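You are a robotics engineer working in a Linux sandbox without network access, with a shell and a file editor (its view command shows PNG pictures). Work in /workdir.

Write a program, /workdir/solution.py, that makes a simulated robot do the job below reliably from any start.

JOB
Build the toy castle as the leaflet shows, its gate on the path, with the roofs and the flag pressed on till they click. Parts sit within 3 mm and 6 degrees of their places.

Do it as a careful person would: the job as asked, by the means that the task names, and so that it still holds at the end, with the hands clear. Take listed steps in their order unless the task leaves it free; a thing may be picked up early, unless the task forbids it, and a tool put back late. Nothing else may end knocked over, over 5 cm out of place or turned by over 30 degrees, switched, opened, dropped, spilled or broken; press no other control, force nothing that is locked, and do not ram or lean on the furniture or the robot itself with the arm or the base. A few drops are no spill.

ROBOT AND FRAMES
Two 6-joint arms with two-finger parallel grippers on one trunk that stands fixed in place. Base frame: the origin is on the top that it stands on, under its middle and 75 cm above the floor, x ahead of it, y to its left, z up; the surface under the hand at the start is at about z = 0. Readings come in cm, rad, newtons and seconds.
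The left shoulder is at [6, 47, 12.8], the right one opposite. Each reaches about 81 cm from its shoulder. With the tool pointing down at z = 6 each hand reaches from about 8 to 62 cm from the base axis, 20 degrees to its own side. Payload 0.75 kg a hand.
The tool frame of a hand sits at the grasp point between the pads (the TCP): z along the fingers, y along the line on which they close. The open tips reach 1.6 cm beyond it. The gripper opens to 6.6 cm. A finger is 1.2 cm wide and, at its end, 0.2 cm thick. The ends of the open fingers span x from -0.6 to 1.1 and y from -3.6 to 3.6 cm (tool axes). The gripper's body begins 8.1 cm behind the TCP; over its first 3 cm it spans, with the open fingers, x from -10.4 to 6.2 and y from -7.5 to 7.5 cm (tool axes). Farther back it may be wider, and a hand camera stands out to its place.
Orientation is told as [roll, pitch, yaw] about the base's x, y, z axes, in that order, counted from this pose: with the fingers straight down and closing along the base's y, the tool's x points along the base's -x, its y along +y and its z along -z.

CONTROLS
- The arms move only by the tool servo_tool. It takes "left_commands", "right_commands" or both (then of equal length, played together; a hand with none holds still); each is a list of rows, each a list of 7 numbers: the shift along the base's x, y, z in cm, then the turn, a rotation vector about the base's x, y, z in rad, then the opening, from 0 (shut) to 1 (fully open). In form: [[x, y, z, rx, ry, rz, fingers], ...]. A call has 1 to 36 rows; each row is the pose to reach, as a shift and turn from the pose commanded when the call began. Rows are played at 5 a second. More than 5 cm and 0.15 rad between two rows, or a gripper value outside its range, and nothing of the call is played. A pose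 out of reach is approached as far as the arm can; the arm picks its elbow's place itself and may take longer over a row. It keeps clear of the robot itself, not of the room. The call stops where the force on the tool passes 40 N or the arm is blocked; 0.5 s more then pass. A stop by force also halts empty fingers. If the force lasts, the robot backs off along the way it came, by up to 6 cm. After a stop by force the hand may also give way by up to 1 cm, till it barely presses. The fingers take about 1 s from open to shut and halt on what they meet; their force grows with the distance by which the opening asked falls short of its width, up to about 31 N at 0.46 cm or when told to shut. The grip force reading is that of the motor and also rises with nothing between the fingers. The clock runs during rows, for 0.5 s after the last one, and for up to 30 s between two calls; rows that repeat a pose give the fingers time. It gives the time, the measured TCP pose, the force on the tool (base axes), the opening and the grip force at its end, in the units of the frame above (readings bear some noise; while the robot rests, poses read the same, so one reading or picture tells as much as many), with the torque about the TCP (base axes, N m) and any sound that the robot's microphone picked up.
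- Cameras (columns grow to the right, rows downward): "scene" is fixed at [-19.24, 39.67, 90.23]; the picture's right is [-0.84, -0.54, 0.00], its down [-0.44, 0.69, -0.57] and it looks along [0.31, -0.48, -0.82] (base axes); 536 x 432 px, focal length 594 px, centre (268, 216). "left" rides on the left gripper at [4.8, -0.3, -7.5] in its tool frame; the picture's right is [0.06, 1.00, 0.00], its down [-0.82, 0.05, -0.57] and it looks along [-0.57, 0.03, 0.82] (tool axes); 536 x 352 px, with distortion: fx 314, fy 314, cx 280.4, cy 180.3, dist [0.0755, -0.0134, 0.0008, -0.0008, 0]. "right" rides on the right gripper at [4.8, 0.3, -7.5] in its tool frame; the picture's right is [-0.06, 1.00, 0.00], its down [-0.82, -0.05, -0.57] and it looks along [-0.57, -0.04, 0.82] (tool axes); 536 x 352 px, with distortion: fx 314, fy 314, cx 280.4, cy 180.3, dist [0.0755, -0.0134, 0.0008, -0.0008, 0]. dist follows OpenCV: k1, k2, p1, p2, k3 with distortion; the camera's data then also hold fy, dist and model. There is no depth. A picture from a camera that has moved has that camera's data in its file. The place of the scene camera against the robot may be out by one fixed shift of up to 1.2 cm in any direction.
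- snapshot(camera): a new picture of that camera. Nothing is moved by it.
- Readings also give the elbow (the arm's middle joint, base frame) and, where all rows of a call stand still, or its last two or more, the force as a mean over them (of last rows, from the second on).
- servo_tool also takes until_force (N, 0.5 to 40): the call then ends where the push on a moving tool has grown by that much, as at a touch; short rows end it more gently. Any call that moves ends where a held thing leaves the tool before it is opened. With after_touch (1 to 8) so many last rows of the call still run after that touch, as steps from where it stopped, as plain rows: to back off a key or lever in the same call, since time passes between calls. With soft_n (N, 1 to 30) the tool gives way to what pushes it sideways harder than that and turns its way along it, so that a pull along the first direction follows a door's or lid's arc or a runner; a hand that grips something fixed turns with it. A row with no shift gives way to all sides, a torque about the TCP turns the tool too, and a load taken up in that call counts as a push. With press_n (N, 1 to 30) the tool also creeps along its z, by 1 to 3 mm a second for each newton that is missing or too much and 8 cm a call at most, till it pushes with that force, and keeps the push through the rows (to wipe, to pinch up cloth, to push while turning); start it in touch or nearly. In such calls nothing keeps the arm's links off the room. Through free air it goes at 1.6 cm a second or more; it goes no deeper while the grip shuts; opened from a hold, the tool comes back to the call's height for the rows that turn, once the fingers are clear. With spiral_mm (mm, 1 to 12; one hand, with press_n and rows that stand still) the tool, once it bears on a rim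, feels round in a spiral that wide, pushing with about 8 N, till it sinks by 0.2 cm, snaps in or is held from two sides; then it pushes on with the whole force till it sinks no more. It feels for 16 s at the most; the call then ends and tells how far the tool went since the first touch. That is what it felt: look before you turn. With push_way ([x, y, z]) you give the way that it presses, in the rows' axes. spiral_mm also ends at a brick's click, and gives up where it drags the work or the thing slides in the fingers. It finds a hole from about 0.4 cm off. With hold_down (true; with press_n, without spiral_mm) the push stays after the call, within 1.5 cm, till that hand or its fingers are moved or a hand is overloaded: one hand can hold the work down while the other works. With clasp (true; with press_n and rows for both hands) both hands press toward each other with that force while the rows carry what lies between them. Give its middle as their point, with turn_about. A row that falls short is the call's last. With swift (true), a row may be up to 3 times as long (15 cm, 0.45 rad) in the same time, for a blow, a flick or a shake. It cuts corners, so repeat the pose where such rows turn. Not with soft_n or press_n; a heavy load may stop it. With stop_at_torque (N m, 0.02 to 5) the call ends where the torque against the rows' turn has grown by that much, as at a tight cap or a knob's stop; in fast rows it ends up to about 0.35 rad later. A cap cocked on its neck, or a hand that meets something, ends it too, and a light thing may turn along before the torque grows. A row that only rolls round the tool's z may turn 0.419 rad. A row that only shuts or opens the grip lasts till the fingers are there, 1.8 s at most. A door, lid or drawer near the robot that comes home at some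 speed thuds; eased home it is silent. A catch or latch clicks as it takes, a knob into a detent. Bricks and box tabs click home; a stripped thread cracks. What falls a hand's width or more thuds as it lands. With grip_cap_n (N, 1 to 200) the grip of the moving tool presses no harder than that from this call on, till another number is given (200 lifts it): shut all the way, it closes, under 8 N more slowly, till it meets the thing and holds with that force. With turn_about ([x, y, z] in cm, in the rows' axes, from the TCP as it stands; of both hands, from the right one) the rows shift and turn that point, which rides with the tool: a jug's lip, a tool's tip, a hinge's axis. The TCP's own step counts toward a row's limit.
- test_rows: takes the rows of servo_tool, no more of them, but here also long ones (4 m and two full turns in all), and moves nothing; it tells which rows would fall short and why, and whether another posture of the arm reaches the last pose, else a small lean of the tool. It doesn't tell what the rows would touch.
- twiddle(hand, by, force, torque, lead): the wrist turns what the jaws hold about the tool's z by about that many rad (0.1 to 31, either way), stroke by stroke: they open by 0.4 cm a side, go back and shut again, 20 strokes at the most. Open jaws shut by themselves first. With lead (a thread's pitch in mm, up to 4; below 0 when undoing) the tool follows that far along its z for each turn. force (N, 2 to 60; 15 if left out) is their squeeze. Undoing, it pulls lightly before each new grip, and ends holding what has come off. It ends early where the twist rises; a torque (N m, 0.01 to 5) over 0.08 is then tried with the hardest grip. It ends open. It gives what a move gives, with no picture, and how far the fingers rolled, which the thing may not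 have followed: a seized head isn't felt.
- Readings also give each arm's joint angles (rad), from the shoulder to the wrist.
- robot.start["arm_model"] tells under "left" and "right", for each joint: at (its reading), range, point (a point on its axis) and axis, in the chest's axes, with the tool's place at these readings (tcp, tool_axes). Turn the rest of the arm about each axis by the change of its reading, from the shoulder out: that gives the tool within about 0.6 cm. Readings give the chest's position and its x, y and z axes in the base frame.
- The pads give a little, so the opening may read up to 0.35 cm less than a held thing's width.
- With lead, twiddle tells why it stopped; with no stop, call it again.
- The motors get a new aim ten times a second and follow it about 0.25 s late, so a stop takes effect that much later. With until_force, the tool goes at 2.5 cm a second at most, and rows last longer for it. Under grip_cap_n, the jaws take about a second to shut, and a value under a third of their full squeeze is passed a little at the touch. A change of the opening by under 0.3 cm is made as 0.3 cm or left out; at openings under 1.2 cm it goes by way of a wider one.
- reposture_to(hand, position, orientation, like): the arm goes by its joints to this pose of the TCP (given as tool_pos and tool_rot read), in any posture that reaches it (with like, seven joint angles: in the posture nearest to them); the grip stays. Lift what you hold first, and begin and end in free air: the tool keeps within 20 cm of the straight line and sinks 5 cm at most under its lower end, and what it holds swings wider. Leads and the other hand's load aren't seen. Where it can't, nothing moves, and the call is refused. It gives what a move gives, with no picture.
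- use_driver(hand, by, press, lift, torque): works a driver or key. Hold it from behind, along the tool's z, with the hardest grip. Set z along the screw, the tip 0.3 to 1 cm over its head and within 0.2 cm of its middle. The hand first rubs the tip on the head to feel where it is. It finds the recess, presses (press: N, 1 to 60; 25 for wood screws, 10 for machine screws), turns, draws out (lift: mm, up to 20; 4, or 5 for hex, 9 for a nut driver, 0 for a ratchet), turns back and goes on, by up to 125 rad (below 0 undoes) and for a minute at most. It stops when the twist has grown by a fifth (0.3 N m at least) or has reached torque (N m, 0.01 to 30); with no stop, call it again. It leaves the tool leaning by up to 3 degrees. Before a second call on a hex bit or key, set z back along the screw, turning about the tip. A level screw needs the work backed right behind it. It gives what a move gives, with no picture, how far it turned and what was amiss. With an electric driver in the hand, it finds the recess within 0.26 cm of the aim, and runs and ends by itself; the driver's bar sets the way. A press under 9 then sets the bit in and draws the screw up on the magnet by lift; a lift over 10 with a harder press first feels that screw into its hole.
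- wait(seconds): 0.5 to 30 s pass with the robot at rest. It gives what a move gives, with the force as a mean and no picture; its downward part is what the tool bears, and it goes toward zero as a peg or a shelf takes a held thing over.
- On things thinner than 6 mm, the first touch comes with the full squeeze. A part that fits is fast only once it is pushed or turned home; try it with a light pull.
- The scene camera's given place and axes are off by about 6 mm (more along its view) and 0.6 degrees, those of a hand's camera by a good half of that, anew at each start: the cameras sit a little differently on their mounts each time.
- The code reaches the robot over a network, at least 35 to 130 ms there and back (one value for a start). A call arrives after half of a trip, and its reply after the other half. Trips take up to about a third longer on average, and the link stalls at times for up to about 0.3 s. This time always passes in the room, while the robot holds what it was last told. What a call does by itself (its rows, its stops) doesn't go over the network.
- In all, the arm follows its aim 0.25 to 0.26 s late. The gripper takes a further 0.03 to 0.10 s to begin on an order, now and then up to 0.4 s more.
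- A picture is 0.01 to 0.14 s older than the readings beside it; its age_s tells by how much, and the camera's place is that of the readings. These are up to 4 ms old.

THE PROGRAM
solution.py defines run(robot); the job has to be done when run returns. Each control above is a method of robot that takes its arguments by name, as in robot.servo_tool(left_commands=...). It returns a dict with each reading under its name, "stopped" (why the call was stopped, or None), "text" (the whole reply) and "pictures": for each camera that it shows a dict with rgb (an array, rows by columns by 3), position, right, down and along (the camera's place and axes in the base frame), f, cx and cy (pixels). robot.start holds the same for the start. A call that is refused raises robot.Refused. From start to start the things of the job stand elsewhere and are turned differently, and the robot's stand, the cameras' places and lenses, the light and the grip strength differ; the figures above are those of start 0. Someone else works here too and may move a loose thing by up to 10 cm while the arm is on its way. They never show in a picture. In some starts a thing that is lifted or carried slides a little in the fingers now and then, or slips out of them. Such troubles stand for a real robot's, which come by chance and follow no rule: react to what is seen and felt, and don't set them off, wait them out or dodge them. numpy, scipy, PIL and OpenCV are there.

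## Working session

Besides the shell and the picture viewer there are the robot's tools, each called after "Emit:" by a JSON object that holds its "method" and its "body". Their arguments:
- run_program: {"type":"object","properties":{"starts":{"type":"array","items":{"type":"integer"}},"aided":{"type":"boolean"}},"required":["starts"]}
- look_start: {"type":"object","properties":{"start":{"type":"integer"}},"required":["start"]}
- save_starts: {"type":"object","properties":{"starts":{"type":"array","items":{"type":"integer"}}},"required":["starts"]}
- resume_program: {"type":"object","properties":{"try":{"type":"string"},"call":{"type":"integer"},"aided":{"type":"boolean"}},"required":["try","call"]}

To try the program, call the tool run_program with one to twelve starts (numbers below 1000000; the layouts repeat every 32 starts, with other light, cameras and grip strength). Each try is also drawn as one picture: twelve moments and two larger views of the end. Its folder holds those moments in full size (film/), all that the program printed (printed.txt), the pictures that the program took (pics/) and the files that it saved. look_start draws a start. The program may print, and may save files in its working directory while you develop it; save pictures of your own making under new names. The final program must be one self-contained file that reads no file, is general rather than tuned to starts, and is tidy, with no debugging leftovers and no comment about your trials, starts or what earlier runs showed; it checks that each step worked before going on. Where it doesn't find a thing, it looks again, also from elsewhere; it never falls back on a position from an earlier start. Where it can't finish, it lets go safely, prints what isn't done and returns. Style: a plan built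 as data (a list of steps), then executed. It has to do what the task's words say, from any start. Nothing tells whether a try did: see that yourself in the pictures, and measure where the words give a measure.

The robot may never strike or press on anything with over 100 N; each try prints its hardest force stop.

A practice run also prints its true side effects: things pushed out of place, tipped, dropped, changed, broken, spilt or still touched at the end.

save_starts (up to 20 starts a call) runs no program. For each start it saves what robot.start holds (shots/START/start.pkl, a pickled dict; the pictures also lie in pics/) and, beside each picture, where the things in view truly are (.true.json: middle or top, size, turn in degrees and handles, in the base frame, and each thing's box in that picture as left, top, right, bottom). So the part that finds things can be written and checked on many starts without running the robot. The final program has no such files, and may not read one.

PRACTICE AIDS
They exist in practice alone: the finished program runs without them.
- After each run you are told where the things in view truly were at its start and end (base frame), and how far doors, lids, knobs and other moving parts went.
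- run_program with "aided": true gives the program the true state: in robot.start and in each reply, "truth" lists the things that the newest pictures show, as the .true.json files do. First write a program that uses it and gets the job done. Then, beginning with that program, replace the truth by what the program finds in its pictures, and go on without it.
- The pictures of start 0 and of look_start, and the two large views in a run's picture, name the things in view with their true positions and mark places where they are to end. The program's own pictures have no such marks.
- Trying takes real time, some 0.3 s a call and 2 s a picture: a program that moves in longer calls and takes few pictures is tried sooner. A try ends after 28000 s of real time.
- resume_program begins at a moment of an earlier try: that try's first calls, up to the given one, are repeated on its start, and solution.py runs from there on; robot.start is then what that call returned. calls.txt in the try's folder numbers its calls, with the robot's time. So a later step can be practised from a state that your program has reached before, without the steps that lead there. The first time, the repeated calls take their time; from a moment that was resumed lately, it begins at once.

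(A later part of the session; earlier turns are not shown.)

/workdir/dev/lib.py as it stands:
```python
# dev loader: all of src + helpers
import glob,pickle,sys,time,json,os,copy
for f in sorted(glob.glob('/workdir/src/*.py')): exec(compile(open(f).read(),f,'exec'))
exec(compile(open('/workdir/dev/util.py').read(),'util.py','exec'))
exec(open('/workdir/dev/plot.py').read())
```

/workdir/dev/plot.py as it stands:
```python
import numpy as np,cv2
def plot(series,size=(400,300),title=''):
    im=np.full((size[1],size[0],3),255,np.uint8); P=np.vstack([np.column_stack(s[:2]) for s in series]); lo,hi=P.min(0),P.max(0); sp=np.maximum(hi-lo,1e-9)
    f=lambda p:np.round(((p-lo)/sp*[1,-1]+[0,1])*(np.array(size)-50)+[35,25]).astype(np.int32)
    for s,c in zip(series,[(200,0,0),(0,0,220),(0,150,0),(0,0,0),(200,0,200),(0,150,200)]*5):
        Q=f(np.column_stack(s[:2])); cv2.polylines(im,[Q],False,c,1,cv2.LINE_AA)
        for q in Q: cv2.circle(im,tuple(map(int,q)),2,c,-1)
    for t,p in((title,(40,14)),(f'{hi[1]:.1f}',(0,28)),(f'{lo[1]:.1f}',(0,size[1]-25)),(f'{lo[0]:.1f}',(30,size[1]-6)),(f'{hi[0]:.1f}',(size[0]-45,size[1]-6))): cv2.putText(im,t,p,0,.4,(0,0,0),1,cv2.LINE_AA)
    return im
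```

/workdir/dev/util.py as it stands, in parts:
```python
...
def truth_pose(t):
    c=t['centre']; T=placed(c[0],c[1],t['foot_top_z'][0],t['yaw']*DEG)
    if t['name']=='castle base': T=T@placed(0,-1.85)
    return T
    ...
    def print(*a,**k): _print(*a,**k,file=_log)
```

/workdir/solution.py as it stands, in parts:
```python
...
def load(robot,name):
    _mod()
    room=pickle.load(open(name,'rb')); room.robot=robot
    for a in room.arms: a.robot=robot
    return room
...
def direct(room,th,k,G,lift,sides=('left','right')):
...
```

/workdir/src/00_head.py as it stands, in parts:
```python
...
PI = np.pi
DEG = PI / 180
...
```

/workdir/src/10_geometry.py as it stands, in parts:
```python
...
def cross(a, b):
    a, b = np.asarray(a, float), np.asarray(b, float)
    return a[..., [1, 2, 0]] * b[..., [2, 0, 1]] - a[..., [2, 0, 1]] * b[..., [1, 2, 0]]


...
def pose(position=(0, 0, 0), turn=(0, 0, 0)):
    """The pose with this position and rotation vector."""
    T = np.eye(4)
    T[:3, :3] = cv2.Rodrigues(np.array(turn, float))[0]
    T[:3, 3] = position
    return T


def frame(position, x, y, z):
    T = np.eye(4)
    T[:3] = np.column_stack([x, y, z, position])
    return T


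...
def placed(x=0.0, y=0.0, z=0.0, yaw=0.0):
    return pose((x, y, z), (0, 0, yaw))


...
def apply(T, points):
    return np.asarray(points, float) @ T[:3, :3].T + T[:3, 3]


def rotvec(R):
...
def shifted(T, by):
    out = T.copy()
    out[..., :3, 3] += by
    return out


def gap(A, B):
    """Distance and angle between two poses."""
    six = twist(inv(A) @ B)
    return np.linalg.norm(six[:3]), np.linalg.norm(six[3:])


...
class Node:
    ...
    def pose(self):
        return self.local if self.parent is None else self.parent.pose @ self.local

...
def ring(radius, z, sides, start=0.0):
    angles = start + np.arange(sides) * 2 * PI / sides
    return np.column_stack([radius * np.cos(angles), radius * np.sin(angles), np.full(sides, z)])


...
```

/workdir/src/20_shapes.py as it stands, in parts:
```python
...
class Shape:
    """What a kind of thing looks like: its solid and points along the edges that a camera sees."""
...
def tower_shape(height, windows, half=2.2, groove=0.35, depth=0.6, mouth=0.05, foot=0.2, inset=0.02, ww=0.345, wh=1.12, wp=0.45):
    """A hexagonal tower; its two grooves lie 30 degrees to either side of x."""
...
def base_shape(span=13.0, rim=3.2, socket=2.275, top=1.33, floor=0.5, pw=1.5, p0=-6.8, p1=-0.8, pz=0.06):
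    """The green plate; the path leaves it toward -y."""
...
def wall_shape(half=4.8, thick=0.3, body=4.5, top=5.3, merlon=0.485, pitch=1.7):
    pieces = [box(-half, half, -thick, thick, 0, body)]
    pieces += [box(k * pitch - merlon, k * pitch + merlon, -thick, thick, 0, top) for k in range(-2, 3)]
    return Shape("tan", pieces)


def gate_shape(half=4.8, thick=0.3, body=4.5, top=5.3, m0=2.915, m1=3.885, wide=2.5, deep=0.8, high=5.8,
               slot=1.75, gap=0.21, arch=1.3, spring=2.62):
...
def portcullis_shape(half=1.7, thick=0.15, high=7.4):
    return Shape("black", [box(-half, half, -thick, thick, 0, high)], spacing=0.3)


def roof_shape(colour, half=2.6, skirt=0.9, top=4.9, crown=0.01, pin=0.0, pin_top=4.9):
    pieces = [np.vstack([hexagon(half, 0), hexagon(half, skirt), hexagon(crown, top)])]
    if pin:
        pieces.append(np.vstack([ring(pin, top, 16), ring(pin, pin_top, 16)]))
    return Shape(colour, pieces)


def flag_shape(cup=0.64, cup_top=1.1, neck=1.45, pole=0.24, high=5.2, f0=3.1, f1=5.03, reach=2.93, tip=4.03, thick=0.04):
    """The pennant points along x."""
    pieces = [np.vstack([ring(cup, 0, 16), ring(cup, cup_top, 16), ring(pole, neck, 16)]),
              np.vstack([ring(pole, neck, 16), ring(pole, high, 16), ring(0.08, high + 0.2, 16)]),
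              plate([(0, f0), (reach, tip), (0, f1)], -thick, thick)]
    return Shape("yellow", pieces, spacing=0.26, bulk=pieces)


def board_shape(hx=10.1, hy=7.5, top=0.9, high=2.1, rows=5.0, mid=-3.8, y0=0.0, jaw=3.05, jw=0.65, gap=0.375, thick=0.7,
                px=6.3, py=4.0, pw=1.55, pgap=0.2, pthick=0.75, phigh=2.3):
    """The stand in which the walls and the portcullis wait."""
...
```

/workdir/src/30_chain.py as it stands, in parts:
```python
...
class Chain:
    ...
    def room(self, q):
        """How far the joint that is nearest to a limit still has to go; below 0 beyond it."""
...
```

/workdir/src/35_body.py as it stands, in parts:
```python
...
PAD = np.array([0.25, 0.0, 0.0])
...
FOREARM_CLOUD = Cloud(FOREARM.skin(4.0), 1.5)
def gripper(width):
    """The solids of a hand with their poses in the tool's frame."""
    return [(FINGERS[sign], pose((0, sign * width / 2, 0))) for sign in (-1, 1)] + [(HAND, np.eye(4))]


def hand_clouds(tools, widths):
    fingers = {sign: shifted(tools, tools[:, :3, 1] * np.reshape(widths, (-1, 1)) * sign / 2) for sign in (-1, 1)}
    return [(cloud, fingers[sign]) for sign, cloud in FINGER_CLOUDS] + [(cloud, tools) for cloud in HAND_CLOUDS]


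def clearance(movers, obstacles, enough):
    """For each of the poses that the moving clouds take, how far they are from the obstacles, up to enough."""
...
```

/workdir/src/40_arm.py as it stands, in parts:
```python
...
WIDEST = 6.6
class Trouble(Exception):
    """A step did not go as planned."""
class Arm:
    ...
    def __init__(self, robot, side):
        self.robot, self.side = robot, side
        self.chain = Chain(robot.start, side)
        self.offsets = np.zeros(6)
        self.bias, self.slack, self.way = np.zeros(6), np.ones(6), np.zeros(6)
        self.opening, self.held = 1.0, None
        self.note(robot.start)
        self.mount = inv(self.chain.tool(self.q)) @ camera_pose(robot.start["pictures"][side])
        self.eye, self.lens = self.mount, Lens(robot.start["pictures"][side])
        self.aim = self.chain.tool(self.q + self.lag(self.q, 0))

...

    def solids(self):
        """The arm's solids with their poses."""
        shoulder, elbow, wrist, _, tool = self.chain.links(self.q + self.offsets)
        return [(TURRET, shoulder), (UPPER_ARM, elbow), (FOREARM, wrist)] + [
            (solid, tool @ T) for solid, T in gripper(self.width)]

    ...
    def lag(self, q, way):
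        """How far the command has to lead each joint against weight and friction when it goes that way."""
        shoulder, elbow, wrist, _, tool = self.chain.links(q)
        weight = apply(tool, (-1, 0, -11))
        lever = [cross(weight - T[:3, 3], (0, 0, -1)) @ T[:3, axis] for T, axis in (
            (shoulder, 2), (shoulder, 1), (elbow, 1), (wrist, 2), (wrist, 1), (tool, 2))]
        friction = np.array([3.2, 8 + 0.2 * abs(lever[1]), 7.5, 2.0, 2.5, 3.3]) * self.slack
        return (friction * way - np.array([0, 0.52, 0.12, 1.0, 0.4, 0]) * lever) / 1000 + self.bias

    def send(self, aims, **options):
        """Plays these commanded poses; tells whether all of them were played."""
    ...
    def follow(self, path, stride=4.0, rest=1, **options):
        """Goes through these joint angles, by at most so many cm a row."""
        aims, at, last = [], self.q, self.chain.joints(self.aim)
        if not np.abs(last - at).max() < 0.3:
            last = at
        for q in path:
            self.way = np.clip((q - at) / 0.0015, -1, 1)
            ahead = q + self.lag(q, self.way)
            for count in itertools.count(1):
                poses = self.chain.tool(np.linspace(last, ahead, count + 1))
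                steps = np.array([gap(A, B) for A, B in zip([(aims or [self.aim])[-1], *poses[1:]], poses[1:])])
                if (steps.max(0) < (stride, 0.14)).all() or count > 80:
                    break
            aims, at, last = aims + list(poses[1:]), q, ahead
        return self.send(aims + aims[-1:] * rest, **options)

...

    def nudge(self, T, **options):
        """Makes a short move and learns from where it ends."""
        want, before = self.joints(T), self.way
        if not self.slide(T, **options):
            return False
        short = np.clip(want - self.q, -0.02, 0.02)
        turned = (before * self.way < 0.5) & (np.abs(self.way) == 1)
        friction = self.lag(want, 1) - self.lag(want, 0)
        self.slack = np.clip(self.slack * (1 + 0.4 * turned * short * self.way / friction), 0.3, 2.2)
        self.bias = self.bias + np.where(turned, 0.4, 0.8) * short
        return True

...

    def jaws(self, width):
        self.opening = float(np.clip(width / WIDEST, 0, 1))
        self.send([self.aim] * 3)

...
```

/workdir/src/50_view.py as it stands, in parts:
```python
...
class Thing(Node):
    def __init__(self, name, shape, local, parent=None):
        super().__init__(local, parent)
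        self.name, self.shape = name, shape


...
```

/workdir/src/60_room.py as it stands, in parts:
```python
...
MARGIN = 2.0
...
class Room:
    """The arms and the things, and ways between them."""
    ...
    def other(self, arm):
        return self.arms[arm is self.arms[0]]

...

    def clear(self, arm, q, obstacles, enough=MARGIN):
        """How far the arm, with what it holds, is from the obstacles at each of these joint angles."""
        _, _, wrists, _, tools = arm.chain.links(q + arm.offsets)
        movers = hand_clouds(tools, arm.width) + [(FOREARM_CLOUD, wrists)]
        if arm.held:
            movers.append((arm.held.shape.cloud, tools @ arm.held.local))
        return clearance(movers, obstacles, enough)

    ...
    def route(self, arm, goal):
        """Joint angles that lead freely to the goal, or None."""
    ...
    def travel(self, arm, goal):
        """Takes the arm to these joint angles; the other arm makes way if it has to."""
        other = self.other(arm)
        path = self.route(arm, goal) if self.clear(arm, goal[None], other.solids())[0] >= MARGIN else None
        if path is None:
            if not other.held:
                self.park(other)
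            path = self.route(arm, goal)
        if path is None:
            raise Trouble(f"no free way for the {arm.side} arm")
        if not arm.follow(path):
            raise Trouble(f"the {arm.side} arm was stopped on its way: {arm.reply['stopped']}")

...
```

View /workdir/view/a.png

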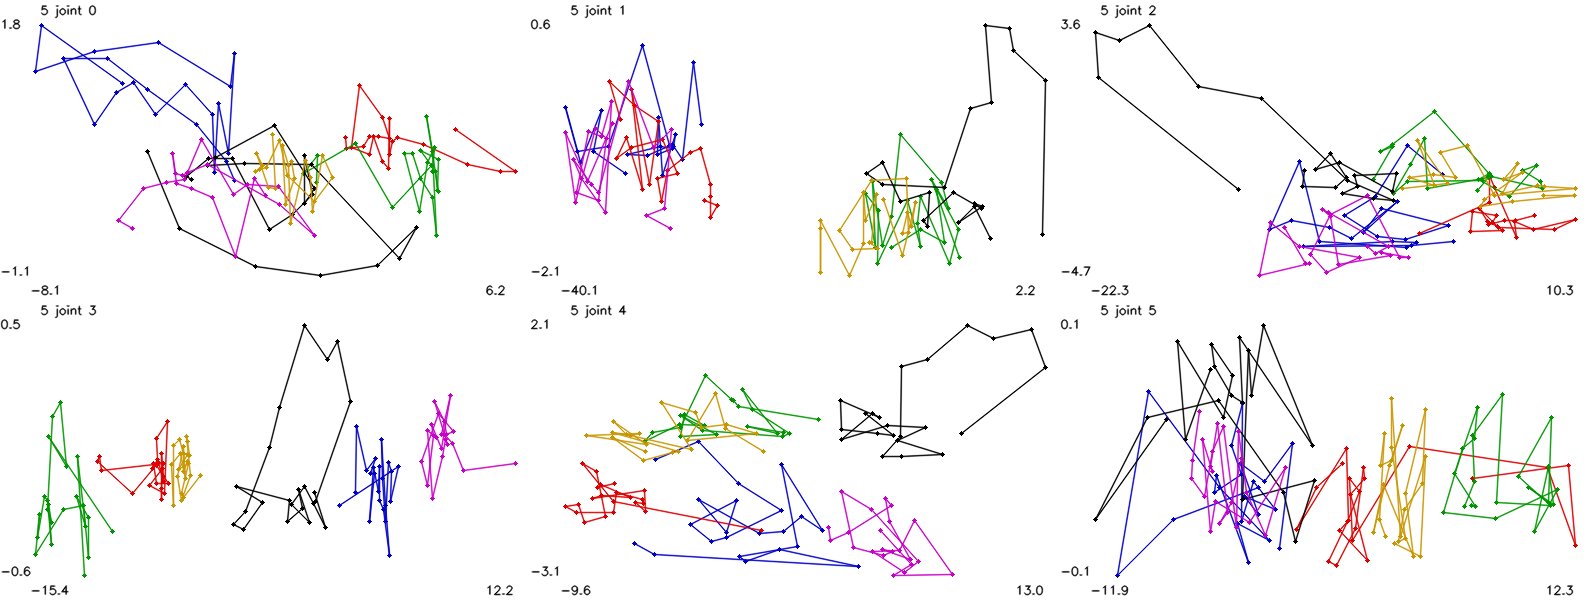

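```bash
cd /workdir
python3 - <<'E'
import re
s=open('src/40_arm.py').read()
s=s.replace("        self.bias, self.slack, self.way = np.zeros(6), np.ones(6), np.zeros(6)\n","")
s=s.replace("2.0, 2.5, 3.3]) * self.slack","2.0, 2.5, 3.3])").replace(" / 1000 + self.bias"," / 1000")
s=s.replace("""            self.way = np.clip((q - at) / 0.0015, -1, 1)
            ahead = q + self.lag(q, self.way)
""","""            ahead = q + self.lag(q, np.clip((q - at) / 0.0015, -1, 1))
""")
a=s.index("    def nudge("); b=s.index("    def jaws(")
s=s[:a]+'''    def steer(self, T, point, drop=None):
        """One correction that brings this point of the tool toward its place at that pose.

        With drop, the aim sinks by so much, whatever the height of the pose.
        """
        here = self.hand.pose
        turn = rotvec(T[:3, :3] @ here[:3, :3].T)
        turn = np.clip(turn, -0.05, 0.05) * (np.linalg.norm(turn) > 0.011)
        off = np.clip(apply(T, point) - apply(here, point), -0.5, 0.5)
        if drop is not None:
            off[2] = -drop
        aim = pose(turn=turn) @ self.aim
        if not self.send([shifted(aim, apply(self.aim, point) + off - apply(aim, point))]):
            raise Trouble(f"the {self.side} arm was stopped: {self.reply['stopped'] or 'out of reach'}")

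    def above(self, T, point):
        """How far this point of the tool is over its place at that pose, and how far beside it."""
        off = apply(self.hand.pose, point) - apply(T, point)
        return off[2], np.hypot(*off[:2])

    def lower(self, T, point, stride, within=np.inf, lead=0.8):
        """Sinks step by step to the height of a pose while this point of the tool is kept over its place.

        It lingers while the point is farther aside than within. It tells whether it got down;
        it ends early where the hand has fallen behind its aim by lead.
        """
        behind, lingered = 0.0, 0
        for _ in range(120):
            height, aside = self.above(T, point)
            if height < 0.06 or behind > lead:
                break
            lingered = lingered + 1 if aside > within and lingered < 4 and behind < 0.3 else 0
            drop = 0.02 if lingered else min(stride, max(0.6 * height, 0.1 + behind / 3))
            self.steer(T, point, drop)
            behind = max(0.0, behind + drop - height + self.above(T, point)[0])
            TRACE(self, T, point, behind)
        return height < 0.06

'''+s[b:]
open('src/40_arm.py','w').write(s)
s=open('src/60_room.py').read()
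s=s.replace('''    def clear(self, arm, q, obstacles, enough=MARGIN):
        """How far the arm, with what it holds, is from the obstacles at each of these joint angles."""
        _, _, wrists, _, tools = arm.chain.links(q + arm.offsets)
        movers = hand_clouds(tools, arm.width) + [(FOREARM_CLOUD, wrists)]
        if arm.held:
''','''    def clear(self, arm, q, obstacles, enough=MARGIN, widths=None):
        """How far the arm is from the obstacles at each of these joint angles.

        It is taken as it is now, with what it holds, or else bare with its fingers at these widths.
        """
        _, _, wrists, _, tools = arm.chain.links(q + arm.offsets)
        movers = hand_clouds(tools, arm.width if widths is None else widths) + [(FOREARM_CLOUD, wrists)]
        if arm.held and widths is None:
''')
s=s.replace('''        other = self.other(arm)
        path = self.route(arm, goal) if''','''        other = self.other(arm)
        if arm.chain.room(goal) < -0.04:
            raise Trouble(f"a pose is out of the {arm.side} arm's reach")
        path = self.route(arm, goal) if''')
s=s.replace('''    def solids(self):
''','''    def solids(self):
''')
open('src/60_room.py','w').write(s)
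s=open('src/40_arm.py').read()
s=s.replace('''    def solids(self):
        """The arm's solids with their poses."""
        shoulder, elbow, wrist, _, tool = self.chain.links(self.q + self.offsets)
''','''    def solids(self, q=None):
        """The arm's solids with their poses, as it stands or at these joint angles."""
        shoulder, elbow, wrist, _, tool = self.chain.links((self.q if q is None else q) + self.offsets)
''')
open('src/40_arm.py','w').write(s)
E
cat > src/65_parts.py <<'E'


# ---------------------------------------------------------------- kinds of parts and their grips

TIP = 1.6


@dataclass
class Pinch:
    """Two opposite spots of a part; depths tell how far the fingertips may reach past them."""
    point: tuple
    axis: np.ndarray
    width: float
    cost: float = 0.0
    depths: tuple = (0.8,)


def backed(tools, by):
    return tools @ pose((0, 0, -by))


class Grips:
    """The poses of the tool, in a part's frame, in which the fingers hold it."""

    def __init__(self, shape, pinches):
        rows = []
        for pinch in pinches:
            down = -Z if abs(pinch.axis[2]) < 0.9 else Y
            for angle, flip, depth in itertools.product(np.arange(0, 360, 15) * DEG, (-1, 1), pinch.depths):
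                y, z = flip * pinch.axis, pose(turn=angle * pinch.axis)[:3, :3] @ down
                tool = frame(pinch.point, cross(y, z), y, z) @ pose((-PAD[0], 0, depth - TIP))
                rows.append((tool, pinch.width, pinch.cost + pinch.depths[0] - depth, PAD + (TIP - depth) * Z))
        tools, widths, costs, spots = map(np.array, zip(*rows))
        free = np.all([clearance(hand_clouds(backed(tools, by), widths + more), [(shape.bulk, np.eye(4))], 0.1) > 0.03
                       for by, more in ((0, 0.7), (0.8, 1.4), (1.8, 1.4), (3.0, 1.4))], axis=0)
        self.tools, self.widths, self.costs, self.spots = tools[free], widths[free], costs[free], spots[free]
        self.spans = np.minimum(self.widths + 1.7, WIDEST)


class Kind:
    """A kind of part: how it looks, in how many turns it fits, and where it can be held."""

    def __init__(self, name, shape, turns=1, pinches=()):
        self.name, self.shape, self.pinches = name, shape, pinches
        self.twins = [placed(yaw=2 * PI * k / turns) for k in range(turns)]

    @cached_property
    def grips(self):
        return Grips(self.shape, self.pinches)


def tower_kind(name, height, windows):
    return Kind(name, tower_shape(height, windows), 1, [
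        Pinch((0, 0, z), axis, 4.4, cost + 0.3 * (abs(axis[1]) < 0.9))
        for axis in ring(1, 0, 6, PI / 6)[:3] for z, cost in ((height - 1.6, 0.0), (2.2, 1.0))])


def roof_kind(name, shape):
    return Kind(name, shape, 6, [Pinch((0, 0, 0.5), axis, 5.2, 0.0, (0.3, 0.1)) for axis in ring(1, 0, 6, PI / 6)[:3]])


BASE, BOARD = Kind("base", base_shape()), Kind("board", board_shape())
TALL_TOWER, SHORT_TOWER = tower_kind("tall tower", 10.4, [4.3, 7.35]), tower_kind("short tower", 7.8, [4.3])
WALL = Kind("wall", wall_shape(), 2,
            [Pinch((x, 0, 3.7), Y, 0.6, 0.15 * abs(x)) for x in (-3.8, -1.7, 0, 1.7, 3.8)]
            + [Pinch((x, 0, 2.65), Z, 5.3, 0.5, (0.8, 0.15)) for x in (-3.4, 0, 3.4)])
GATE = Kind("gate", gate_shape(), 2,
            [Pinch((x, 0, 4.8), Y, 1.6, 0.15 * abs(x)) for x in (-1.7, 0, 1.7)]
            + [Pinch((x, 0, 3.5), Y, 0.6, 1.0, (0.5,)) for x in (-4.0, 4.0)]
            + [Pinch((x, 0, 2.9), Z, 5.8, 0.5, (0.6,)) for x in (-1.9, 1.9)])
PORTCULLIS = Kind("portcullis", portcullis_shape(), 2,
                  [Pinch((0, 0, z), Y, 0.3, cost, (0.6,)) for z, cost in ((6.6, 0.0), (3.6, 1.0))]
                  + [Pinch((0, 0, z), X, 3.4, 1.0, (0.6, 0.05)) for z in (6.6, 2.5)])
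DARK_ROOF = roof_kind("dark roof", roof_shape("dark", top=4.9, crown=0.09))
RED_ROOF = roof_kind("red roof", roof_shape("red", top=4.2, crown=0.56, pin=0.21))
FLAG = Kind("flag", flag_shape(), 1,
            [Pinch((0, 0, 0.6), axis, 1.3, 0.2, (0.5, 0.3)) for axis in (X, Y)]
            + [Pinch((0, 0, 2.2), axis, 0.48, 0.0, (0.5, 0.25)) for axis in (X, Y)]
            + [Pinch((0, 0, 4.4), Y, 0.48, 1.0, (0.5,))])
LEAFLET = Kind("leaflet", Shape("white", [np.array([(x, y, z) for x in (-21, 21) for y, z in ((-9.65, 0), (9.65, 0), (9.65, 26.5))])], spacing=2))
E
python3 - <<'E'
s=open('/workdir/src/50_view.py').read()
s=s.replace('''    def __init__(self, name, shape, local, parent=None):
        super().__init__(local, parent)
        self.name, self.shape = name, shape
''','''    def __init__(self, kind, local, parent=None):
        super().__init__(local, parent)
        self.kind, self.shape = kind, kind.shape
''')
open('/workdir/src/50_view.py','w').write(s)
E
cat > src/70_plan.py <<'E'


# ---------------------------------------------------------------- the leaflet's steps

@dataclass
class Step:
    """One part to be set in.

    place is its pose on the base. Each guide names an earlier part that takes it in, the spot of
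    the new part that enters there, and how far over its place the new part then is.
    """
    name: str
    kind: Kind
    place: np.ndarray
    guides: list
    clicks: bool = False
    slides: bool = False


def socket(bearing, height=0.5):
    """A pose over a socket of the base, facing its middle."""
    return placed(yaw=bearing * DEG) @ placed(13 / np.sqrt(3), 0, height, PI)


def side(bearing, height=1.33):
    """A pose between two sockets, its x running anticlockwise."""
    return placed(yaw=bearing * DEG) @ placed(6.5 / np.sqrt(3), 0, height, PI / 2)


def around(name, height):
    return [(name, (x, 0, 0), height) for x in (-1.5, 1.5)]


def between(first, second, heights):
    return [(first, (-4.6, 0, 0), heights[0]), (second, (4.6, 0, 0), heights[1])]


PLAN = [
    Step("tall tower", TALL_TOWER, socket(90), around("base", 0.83)),
    Step("left tower", SHORT_TOWER, socket(210), around("base", 0.83)),
    Step("right tower", SHORT_TOWER, socket(330), around("base", 0.83)),
    Step("left wall", WALL, side(150), between("tall tower", "left tower", (9.57, 6.97)), slides=True),
    Step("right wall", WALL, side(30), between("right tower", "tall tower", (6.97, 9.57)), slides=True),
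    Step("gate", GATE, side(270), between("left tower", "right tower", (6.97, 6.97)), slides=True),
    Step("portcullis", PORTCULLIS, side(270), around("gate", 5.8), slides=True),
    Step("left roof", DARK_ROOF, socket(210, 7.5), around("left tower", 0.8), clicks=True),
    Step("right roof", DARK_ROOF, socket(330, 7.5), around("right tower", 0.8), clicks=True),
    Step("red roof", RED_ROOF, socket(90, 10.1), around("tall tower", 0.8), clicks=True),
    Step("flag", FLAG, socket(90, 14.3), [("red roof", (0, 0, 0), 0.7)], clicks=True),
]
E
cat > src/75_choice.py <<'E'


# ---------------------------------------------------------------- choosing hands and grips

SKEWS = [(0.0, np.zeros(3))] + [(cost, sign * angle * DEG * axis) for sign in (-1, 1) for cost, angle, axis in (
    (1.0, 7, X), (2.0, 14, X), (3.5, 21, X), (1.5, 15, Z), (3.0, 28, Z))]
HANDOVER_COST = 3.0
BACK = 4.5


def ease(room, arm, stages, widths, obstacles):
    """What it costs to take the bare hand through these stages of poses; infinite where it cannot go."""
    stages = np.array(stages)
    q = arm.joints(stages)
    spare = arm.chain.room(q).min(axis=0)
    good = (spare > 0.025) & (stages[0, :, 2, 2] < -0.1) & (np.ptp(q, axis=0).max(axis=1) < 1.2)
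    free = np.where(good, 0.6, -1.0)
    for one in q:
        if good.any():
            free[good] = np.minimum(free[good], room.clear(arm, one[good], obstacles, 0.6, widths[good]))
            good = free > 0.03
    lean = np.arccos(np.clip(-stages[0, :, 2, 2], -1, 1))
    cramped = 4 * np.maximum(0.2 - spare, 0) + 3 * np.maximum(1.0 - q[..., 2].min(axis=0), 0)
    return np.where(good, lean ** 2 + cramped + 1.5 * (0.6 - free), np.inf)


def picks(room, arm, part):
    """For each grip, what it costs to pick the part up so, and the tool's pose in the part's frame.

    Where the hand cannot stand square to the part it stands askew, and the part turns as it is gripped.
    """
    grips, obstacles = part.kind.grips, room.obstacles(arm, [part], alone=True)
    costs, chosen = np.full(len(grips.tools), np.inf), grips.tools.copy()
    for extra, turn in SKEWS:
        which = np.flatnonzero(costs > extra + grips.costs + 1)
        askew = pose(turn=turn)
        tools = grips.tools[which] @ shifted(np.tile(askew, (len(which), 1, 1)),
                                             grips.spots[which] - apply(askew, grips.spots[which]))
        there, spans = part.pose @ tools, np.minimum(grips.spans[which] + extra, WIDEST)
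        cost = extra + grips.costs[which] + ease(
            room, arm, [there, backed(there, BACK / 2), backed(there, BACK), shifted(there, 3 * Z)], spans, obstacles)
        better = cost < costs[which]
        if better.any():
            better[better] = clearance(hand_clouds(tools[better], spans[better]), [(part.shape.bulk, np.eye(4))], 0.3) > 0.25
        costs[which[better]], chosen[which[better]] = cost[better], tools[better]
    return costs, chosen


def puts(room, arm, part, step, seat, tools, widths):
    """For each of these grips, what it costs to set the part in so, in which turn, and how high it is let go."""
    obstacles = room.obstacles(arm, [part], alone=True)
    top = max(height for _, _, height in step.guides) + 1.5
    costs, ways = np.full(len(tools), np.inf), [None] * len(tools)
    for short, twin in itertools.product((0.0, 1.2, 2.5, 4.0) if step.slides else (0.0,), part.kind.twins):
        which = np.flatnonzero(costs > 1.5 * short + 1)
        there = shifted(seat @ twin, short * Z) @ tools[which]
        stages = [there, backed(there, BACK / 2), backed(there, BACK)]
        stages += [shifted(there, (top - short) * share * Z) for share in (0.3, 0.6, 1.0)]
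        cost = 1.5 * short + (short > 0) + 2 * ease(room, arm, stages, np.minimum(widths[which] + 1.2, WIDEST), obstacles)
        for k in np.flatnonzero(cost < costs[which]):
            costs[which[k]], ways[which[k]] = cost[k], (twin, short)
    return costs, ways


def hands_apart(grip, width, grips, which):
    """How far a second hand at these grips stays from one that holds the part, as the one comes and the other goes."""
    tools, apart = grips.tools[which], np.zeros(len(which))
    good = tools[:, :3, 2] @ grip[:3, 2] < 0.7
    apart[good] = 1.0
    for coming, going in ((0, 0), (2, 0), (BACK, 0), (0, 2), (0, BACK)):
        if good.any():
            giver = [(solid, backed(grip, going) @ T) for solid, T in gripper(min(width + 1.2, WIDEST))]
            giver += [(solid, grip @ T) for solid, T in gripper(width)[:2]]
            movers = hand_clouds(backed(tools[good], coming), grips.spans[which][good] - 0.5)
            apart[good] = np.minimum(apart[good], clearance(movers, giver, 1.0))
            good = apart > 0.3
    return apart


def meeting(room, giver, grip, other_grip, part):
    """A pose of the part in the air at which both hands have their grips, or None."""
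    taker, count = room.other(giver), 6000
    poses = np.tile(np.eye(4), (count, 1, 1))
    poses[:, :3, :3] = Rotation.from_quat(room.random.normal(size=(count, 4))).as_matrix()
    poses[:, :3, 3] = room.random.uniform((16, -22, 12), (40, 22, 28), (count, 3))
    costs, joints = 0.03 * poses[:, 2, 3], []
    for arm, tool, back in ((giver, grip, BACK), (taker, other_grip, 2 * BACK)):
        q = arm.joints(np.array([poses @ tool, poses @ backed(tool, back)]))
        spare = np.where(np.ptp(q, axis=0).max(axis=1) < 1.0, arm.chain.room(q).min(axis=0), -1.0)
        costs += np.where(spare > 0.06, 4 * np.maximum(0.3 - spare, 0) + 0.3 * np.abs(q[0, :, 3]), np.inf)
        joints.append(q)
    costs += 0.05 * np.maximum(16 - np.linalg.norm(poses[:, :2, 3] - room.base.pose[:2, 3], axis=1), 0)
    around_them = room.obstacles(giver, [part], alone=True)
    for k in np.argsort(costs)[:min(25, np.isfinite(costs).sum())]:
        links = giver.solids(joints[0][0, k])[:3]
        if (clearance([(part.shape.cloud, poses[k:k + 1])], around_them, 3.0)[0] >= 3.0
                and room.clear(giver, joints[0][:, k], around_them, 3.0, WIDEST).min() >= 3.0
                and room.clear(taker, joints[1][:, k], around_them + links, 3.0, WIDEST).min() >= 3.0):
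            return poses[k]
    return None


def handover(room, giver, part, grip, width, wanted):
    """The cheapest way to pass the part on: its cost, the other hand's grip and where they meet.

    wanted tells what each grip of the other hand is going to cost from then on.
    """
    grips, which = part.kind.grips, np.flatnonzero(np.isfinite(wanted))
    apart = hands_apart(grip, width, grips, which)
    costs = np.where(apart > 0.3, HANDOVER_COST + wanted[which] + 2 * (1 - apart), np.inf)
    for k in np.argsort(costs)[:min(6, np.isfinite(costs).sum())]:
        T = meeting(room, giver, grip, grips.tools[which[k]], part)
        if T is not None:
            return costs[k], which[k], T
    return np.inf, None, None


class Choice:
    """Knows for one part which grips of which hand lead to its seat, at once or by way of the other hand."""

    def __init__(self, room, part, step, seat):
        self.room, self.part, self.grips = room, part, part.kind.grips
        self.direct = {arm: self.grips.costs + puts(room, arm, part, step, seat, self.grips.tools, self.grips.widths)[0]
                       for arm in room.arms}

    @cached_property
    def roundabout(self):
        """What each grip costs if the part is passed on once more from it."""
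        everyone, costs = np.arange(len(self.grips.tools)), {}
        for arm in self.room.arms:
            then = self.direct[self.room.other(arm)]
            costs[arm] = np.full(len(everyone), np.inf)
            for k in np.argsort(then)[:min(5, np.isfinite(then).sum())]:
                apart = hands_apart(self.grips.tools[k], self.grips.widths[k], self.grips, everyone)
                cost = then[k] + HANDOVER_COST + self.grips.costs + 2 * (1 - apart)
                costs[arm] = np.minimum(costs[arm], np.where(apart > 0.5, cost, np.inf))
        return costs

    def pass_on(self, arm, grip, width, twice):
        wanted = self.roundabout if twice else self.direct
        return handover(self.room, arm, self.part, grip, width, wanted[self.room.other(arm)])

    def pick(self):
        """The best start: its cost, the arm, the grip's number and the tool's pose in the part's frame."""
        starts, best = [], (np.inf, None, None, None)
        for arm in self.room.arms:
            costs, tools = picks(self.room, arm, self.part)
            starts += [(costs[k], arm, k, tools[k]) for k in np.flatnonzero(np.isfinite(costs))]
        starts.sort(key=lambda start: start[0])
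        for cost, arm, k, tool in starts:
            best = min(best, (cost + self.direct[arm][k], arm, k, tool), key=lambda start: start[0])
        for twice in (False, True):
            for cost, arm, k, tool in starts[:8 if twice else 16]:
                if cost + (1 + twice) * (HANDOVER_COST + 0.5) < best[0]:
                    cost += self.pass_on(arm, self.grips.tools[k], self.grips.widths[k], twice)[0]
                    best = min(best, (cost, arm, k, tool), key=lambda start: start[0])
        return best
E
cat > dev/exbase.py <<'E'
NM={'castle base':BASE,'short tower':SHORT_TOWER,'tall tower':TALL_TOWER,'castle wall':WALL,'gate wall':GATE,'portcullis':PORTCULLIS,'tower roof':DARK_ROOF,'slotted board':BOARD,'toy flag':FLAG,'leaflet':LEAFLET}
def from_truth(room,truth):
    for t in truth:
        T=truth_pose(t); k=NM[t['name']]
        if k in(FLAG,GATE) and t['tilt']>60:
            T=placed(*t['centre'],t['yaw']*DEG)@pose(turn=(PI/2,0,0))@pose(-k.shape.solid.middle); T[2,3]=.64 if k is FLAG else .8
        room.things.append(Thing(k,T))
    room.base=[t for t in room.things if t.kind is BASE][0]
def truth_of(st):
    import glob,json; out=[]
    for f in glob.glob(f'/workdir/shots/{st}/pics/*.true.json'):
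        for t in json.load(open(f))['things']:
            if not any(t['name']==u['name'] and t['centre']==u['centre'] for u in out): out.append(t)
    return out
def _mod():
    import types; m=types.ModuleType('<run_path>'); m.__dict__.update(globals()); sys.modules['<run_path>']=m
KEYS={'stopped','text','time','chest position','chest axes','pictures','truth'}|{s+k for s in('left','right') for k in('_tool_pos','_tool_rot','_wrist_force','_moment','_width','_grasp_force','_joint angles','_elbow')}
def extra(r): return {k:v for k,v in r.items() if k not in KEYS and 'mean force' not in k and 'allow' not in k and v is not None} or ''
def TRACE(a,T,point,behind):
    off=apply(a.hand.pose,point)-apply(T,point); print(f'      {off[0]*10:5.1f} {off[1]*10:5.1f} z{off[2]*10:6.1f} b{behind*10:4.1f} F',a.force.round(0),(rotvec(a.hand.pose[:3,:3]@T[:3,:3].T)*1000).round(0),extra(a.reply))
E
cat > dev/t17.py <<'E'
exec(open('/workdir/dev/lib.py').read()); exec(open('/workdir/dev/exbase.py').read())
class R: pass
for st in map(int,sys.argv[1:]):
    r=R(); r.start=pickle.load(open(f'shots/{st}/start.pkl','rb')); room=Room(r)
    try: from_truth(room,truth_of(st))
    except IndexError: print(st,'no base'); continue
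    line=f'{st:2d} {room.base.pose[:2,3].round(0)} '; src=list(room.things); t0=time.time()
    for step in PLAN:
        G=room.base.pose@step.place; c=[t for t in src if t.kind is (DARK_ROOF if step.kind is RED_ROOF else step.kind)]
        if c:
            th=c[0]; src.remove(th); ch=Choice(room,th,step,G); cost,a,k,tool=ch.pick()
            s='----' if a is None else a.side[0].upper()+('' if cost>=ch.direct[a][k] else '>')+('~' if gap(tool,ch.grips.tools[k])[1]>.01 else '')+f'{cost:.1f}'
            room.things.remove(th)
        else: s='?'
        line+=f'{s:8s}'; room.things.append(Thing(step.kind,G))
    print(line,round(time.time()-t0),flush=True)
E
(python3 dev/t17.py $(seq 0 15) > /tmp/a.txt 2>&1 &  python3 dev/t17.py $(seq 16 31) > /tmp/b.txt 2>&1; wait); cat /tmp/a.txt /tmp/b.txt
```

```text
 0 [27. -3.] R~3.5   L0.8    L0.8    R0.5    R0.4    R~3.0   R2.3    L1.0    L1.0    L2.0    ----     5
 1 [25. -3.] L0.8    L0.9    L1.2    R1.0    R0.0    R~2.9   R2.3    ----    L2.3    L1.0    R4.2     3
 2 [28. -7.] L1.7    L0.4    L2.8    R0.2    R0.0    R0.2    R1.4    L1.0    L3.3    L2.4    R5.7     3
 3 [26. -5.] L1.9    L0.8    L1.1    R0.4    R0.0    R0.9    R2.0    L3.5    L2.2    L1.9    R3.7     2
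 4 [22. -5.] L1.0    L1.3    L2.0    R0.5    R0.1    R1.2    R2.6    L1.7    L2.7    L1.4    R3.7     2
 5 [27. -4.] L1.2    L0.9    L0.8    R0.0    R0.6    R~2.1   R2.0    L1.3    L1.1    L2.2    R>6.1    3
 6 [ 27. -12.] L0.2    R0.7    L~6.4   R0.0    R0.0    R0.2    R1.3    L3.5    L4.3    L1.5    R>5.8    4
 7 [29.  2.] L1.3    L0.4    L0.0    R0.4    R5.2    R0.7    R2.5    L1.0    L0.8    L1.2    R>~8.2   8
 8 [23.  5.] L0.9    L0.0    L0.6    R2.2    R5.4    R>4.9   R5.7    L0.6    L1.0    L1.9    R>5.4    5
 9 [28. -2.] L~6.0   L1.0    L~1.9   R2.6    R0.0    R>5.2   R1.8    L0.6    L2.4    L1.9    R>7.6    4
10 [29. -4.] L0.9    L1.0    L1.1    R0.7    R0.0    R0.7    ?       L1.0    L1.2    L2.0    R>6.1    3
11 [23.  8.] L0.8    L0.0    L>8.4   R5.2    R5.2    ----    R7.0    L0.6    L1.6    L1.1    R>5.9    9
12 [29. -6.] L1.4    L~2.5   L2.6    R0.8    R0.0    R0.1    R1.4    L0.7    L3.1    L1.9    R>7.7    3
13 [28.  6.] L0.0    L0.2    ?       R1.9    L9.0    ----    R3.0    L1.0    L1.0    L0.6    R>5.3    9
14 [23.  1.] L0.8    L0.6    L1.2    R3.4    R0.4    R>5.6   R2.8    L1.0    L2.0    L1.0    R5.2     5
15 [25. -3.] L0.0    L1.3    L1.5    R0.9    R0.2    R0.2    ?       L2.5    L2.4    L0.6    ----     2
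16 [25.  2.] L0.4    L0.4    L0.8    L7.2    R0.4    ----    R2.8    L2.3    L1.6    L1.3    R3.8     11
17 [24. -5.] L1.4    L0.4    L2.3    R0.0    R0.0    R1.1    R2.3    L2.2    L3.0    L1.9    R4.7     3
18 [28. -4.] L0.8    L1.2    L1.1    R0.9    R0.2    R0.5    R1.4    L2.5    L2.2    L1.0    R3.7     2
19 [30. -5.] L1.3    L2.1    L~4.0   R0.8    R0.0    R>6.2   R1.3    L1.1    L2.6    L1.8    ----     3
20 [24.  8.] L1.0    L0.6    L0.7    ----    R1.2    R1.9    R2.9    L1.1    L1.2    ----    R3.9     5
21 [25. -1.] L1.1    L0.7    L0.3    R0.2    R1.6    ?       R1.8    L1.0    L2.1    L2.0    R>5.9    4
22 [19. -1.] L0.8    L1.4    L1.9    R1.3    R1.0    R>~19.9 R4.4    L1.7    L3.4    L1.0    R4.4     4
23 [26. -2.] L0.0    L1.1    L1.6    R1.2    R0.2    R0.2    R1.6    L2.2    L2.3    L0.6    R>5.9    3
24 [20.  5.] L1.0    L0.0    L1.4    R4.5    R4.7    L~10.3  R5.5    ----    L2.4    L1.2    R>6.0    5
25 [23. -4.] L1.9    L1.5    L0.2    R0.3    R1.1    R0.1    R1.4    L1.9    L1.0    L3.3    R>7.9    7
26 [27. -2.] L1.8    L~3.1   L1.5    R0.7    R0.2    R~4.4   R1.3    L2.0    L2.1    L0.6    ----     3
27 [26. -3.] L1.2    L0.8    L0.9    R0.3    R0.7    R0.8    R2.3    L1.1    L1.1    L2.2    R>6.1    4
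28 [22.  3.] L0.2    L~5.5   ?       ----    R0.7    R0.4    R2.0    L2.2    L1.1    L1.0    ----     5
29 [21. -5.] L~5.4   L2.3    L0.3    R0.2    R0.8    R0.1    R1.4    L3.3    L1.1    L2.8    R>8.5    7
30 [23. -7.] L2.2    L2.0    L0.2    R0.2    R0.5    R0.0    R1.3    R1.8    L2.5    L2.7    ----     2
31 [19.  0.] L1.2    L~2.7   L1.8    R1.6    R1.3    R>11.2  R4.5    L1.1    L2.9    L1.4    R>8.1    5
```

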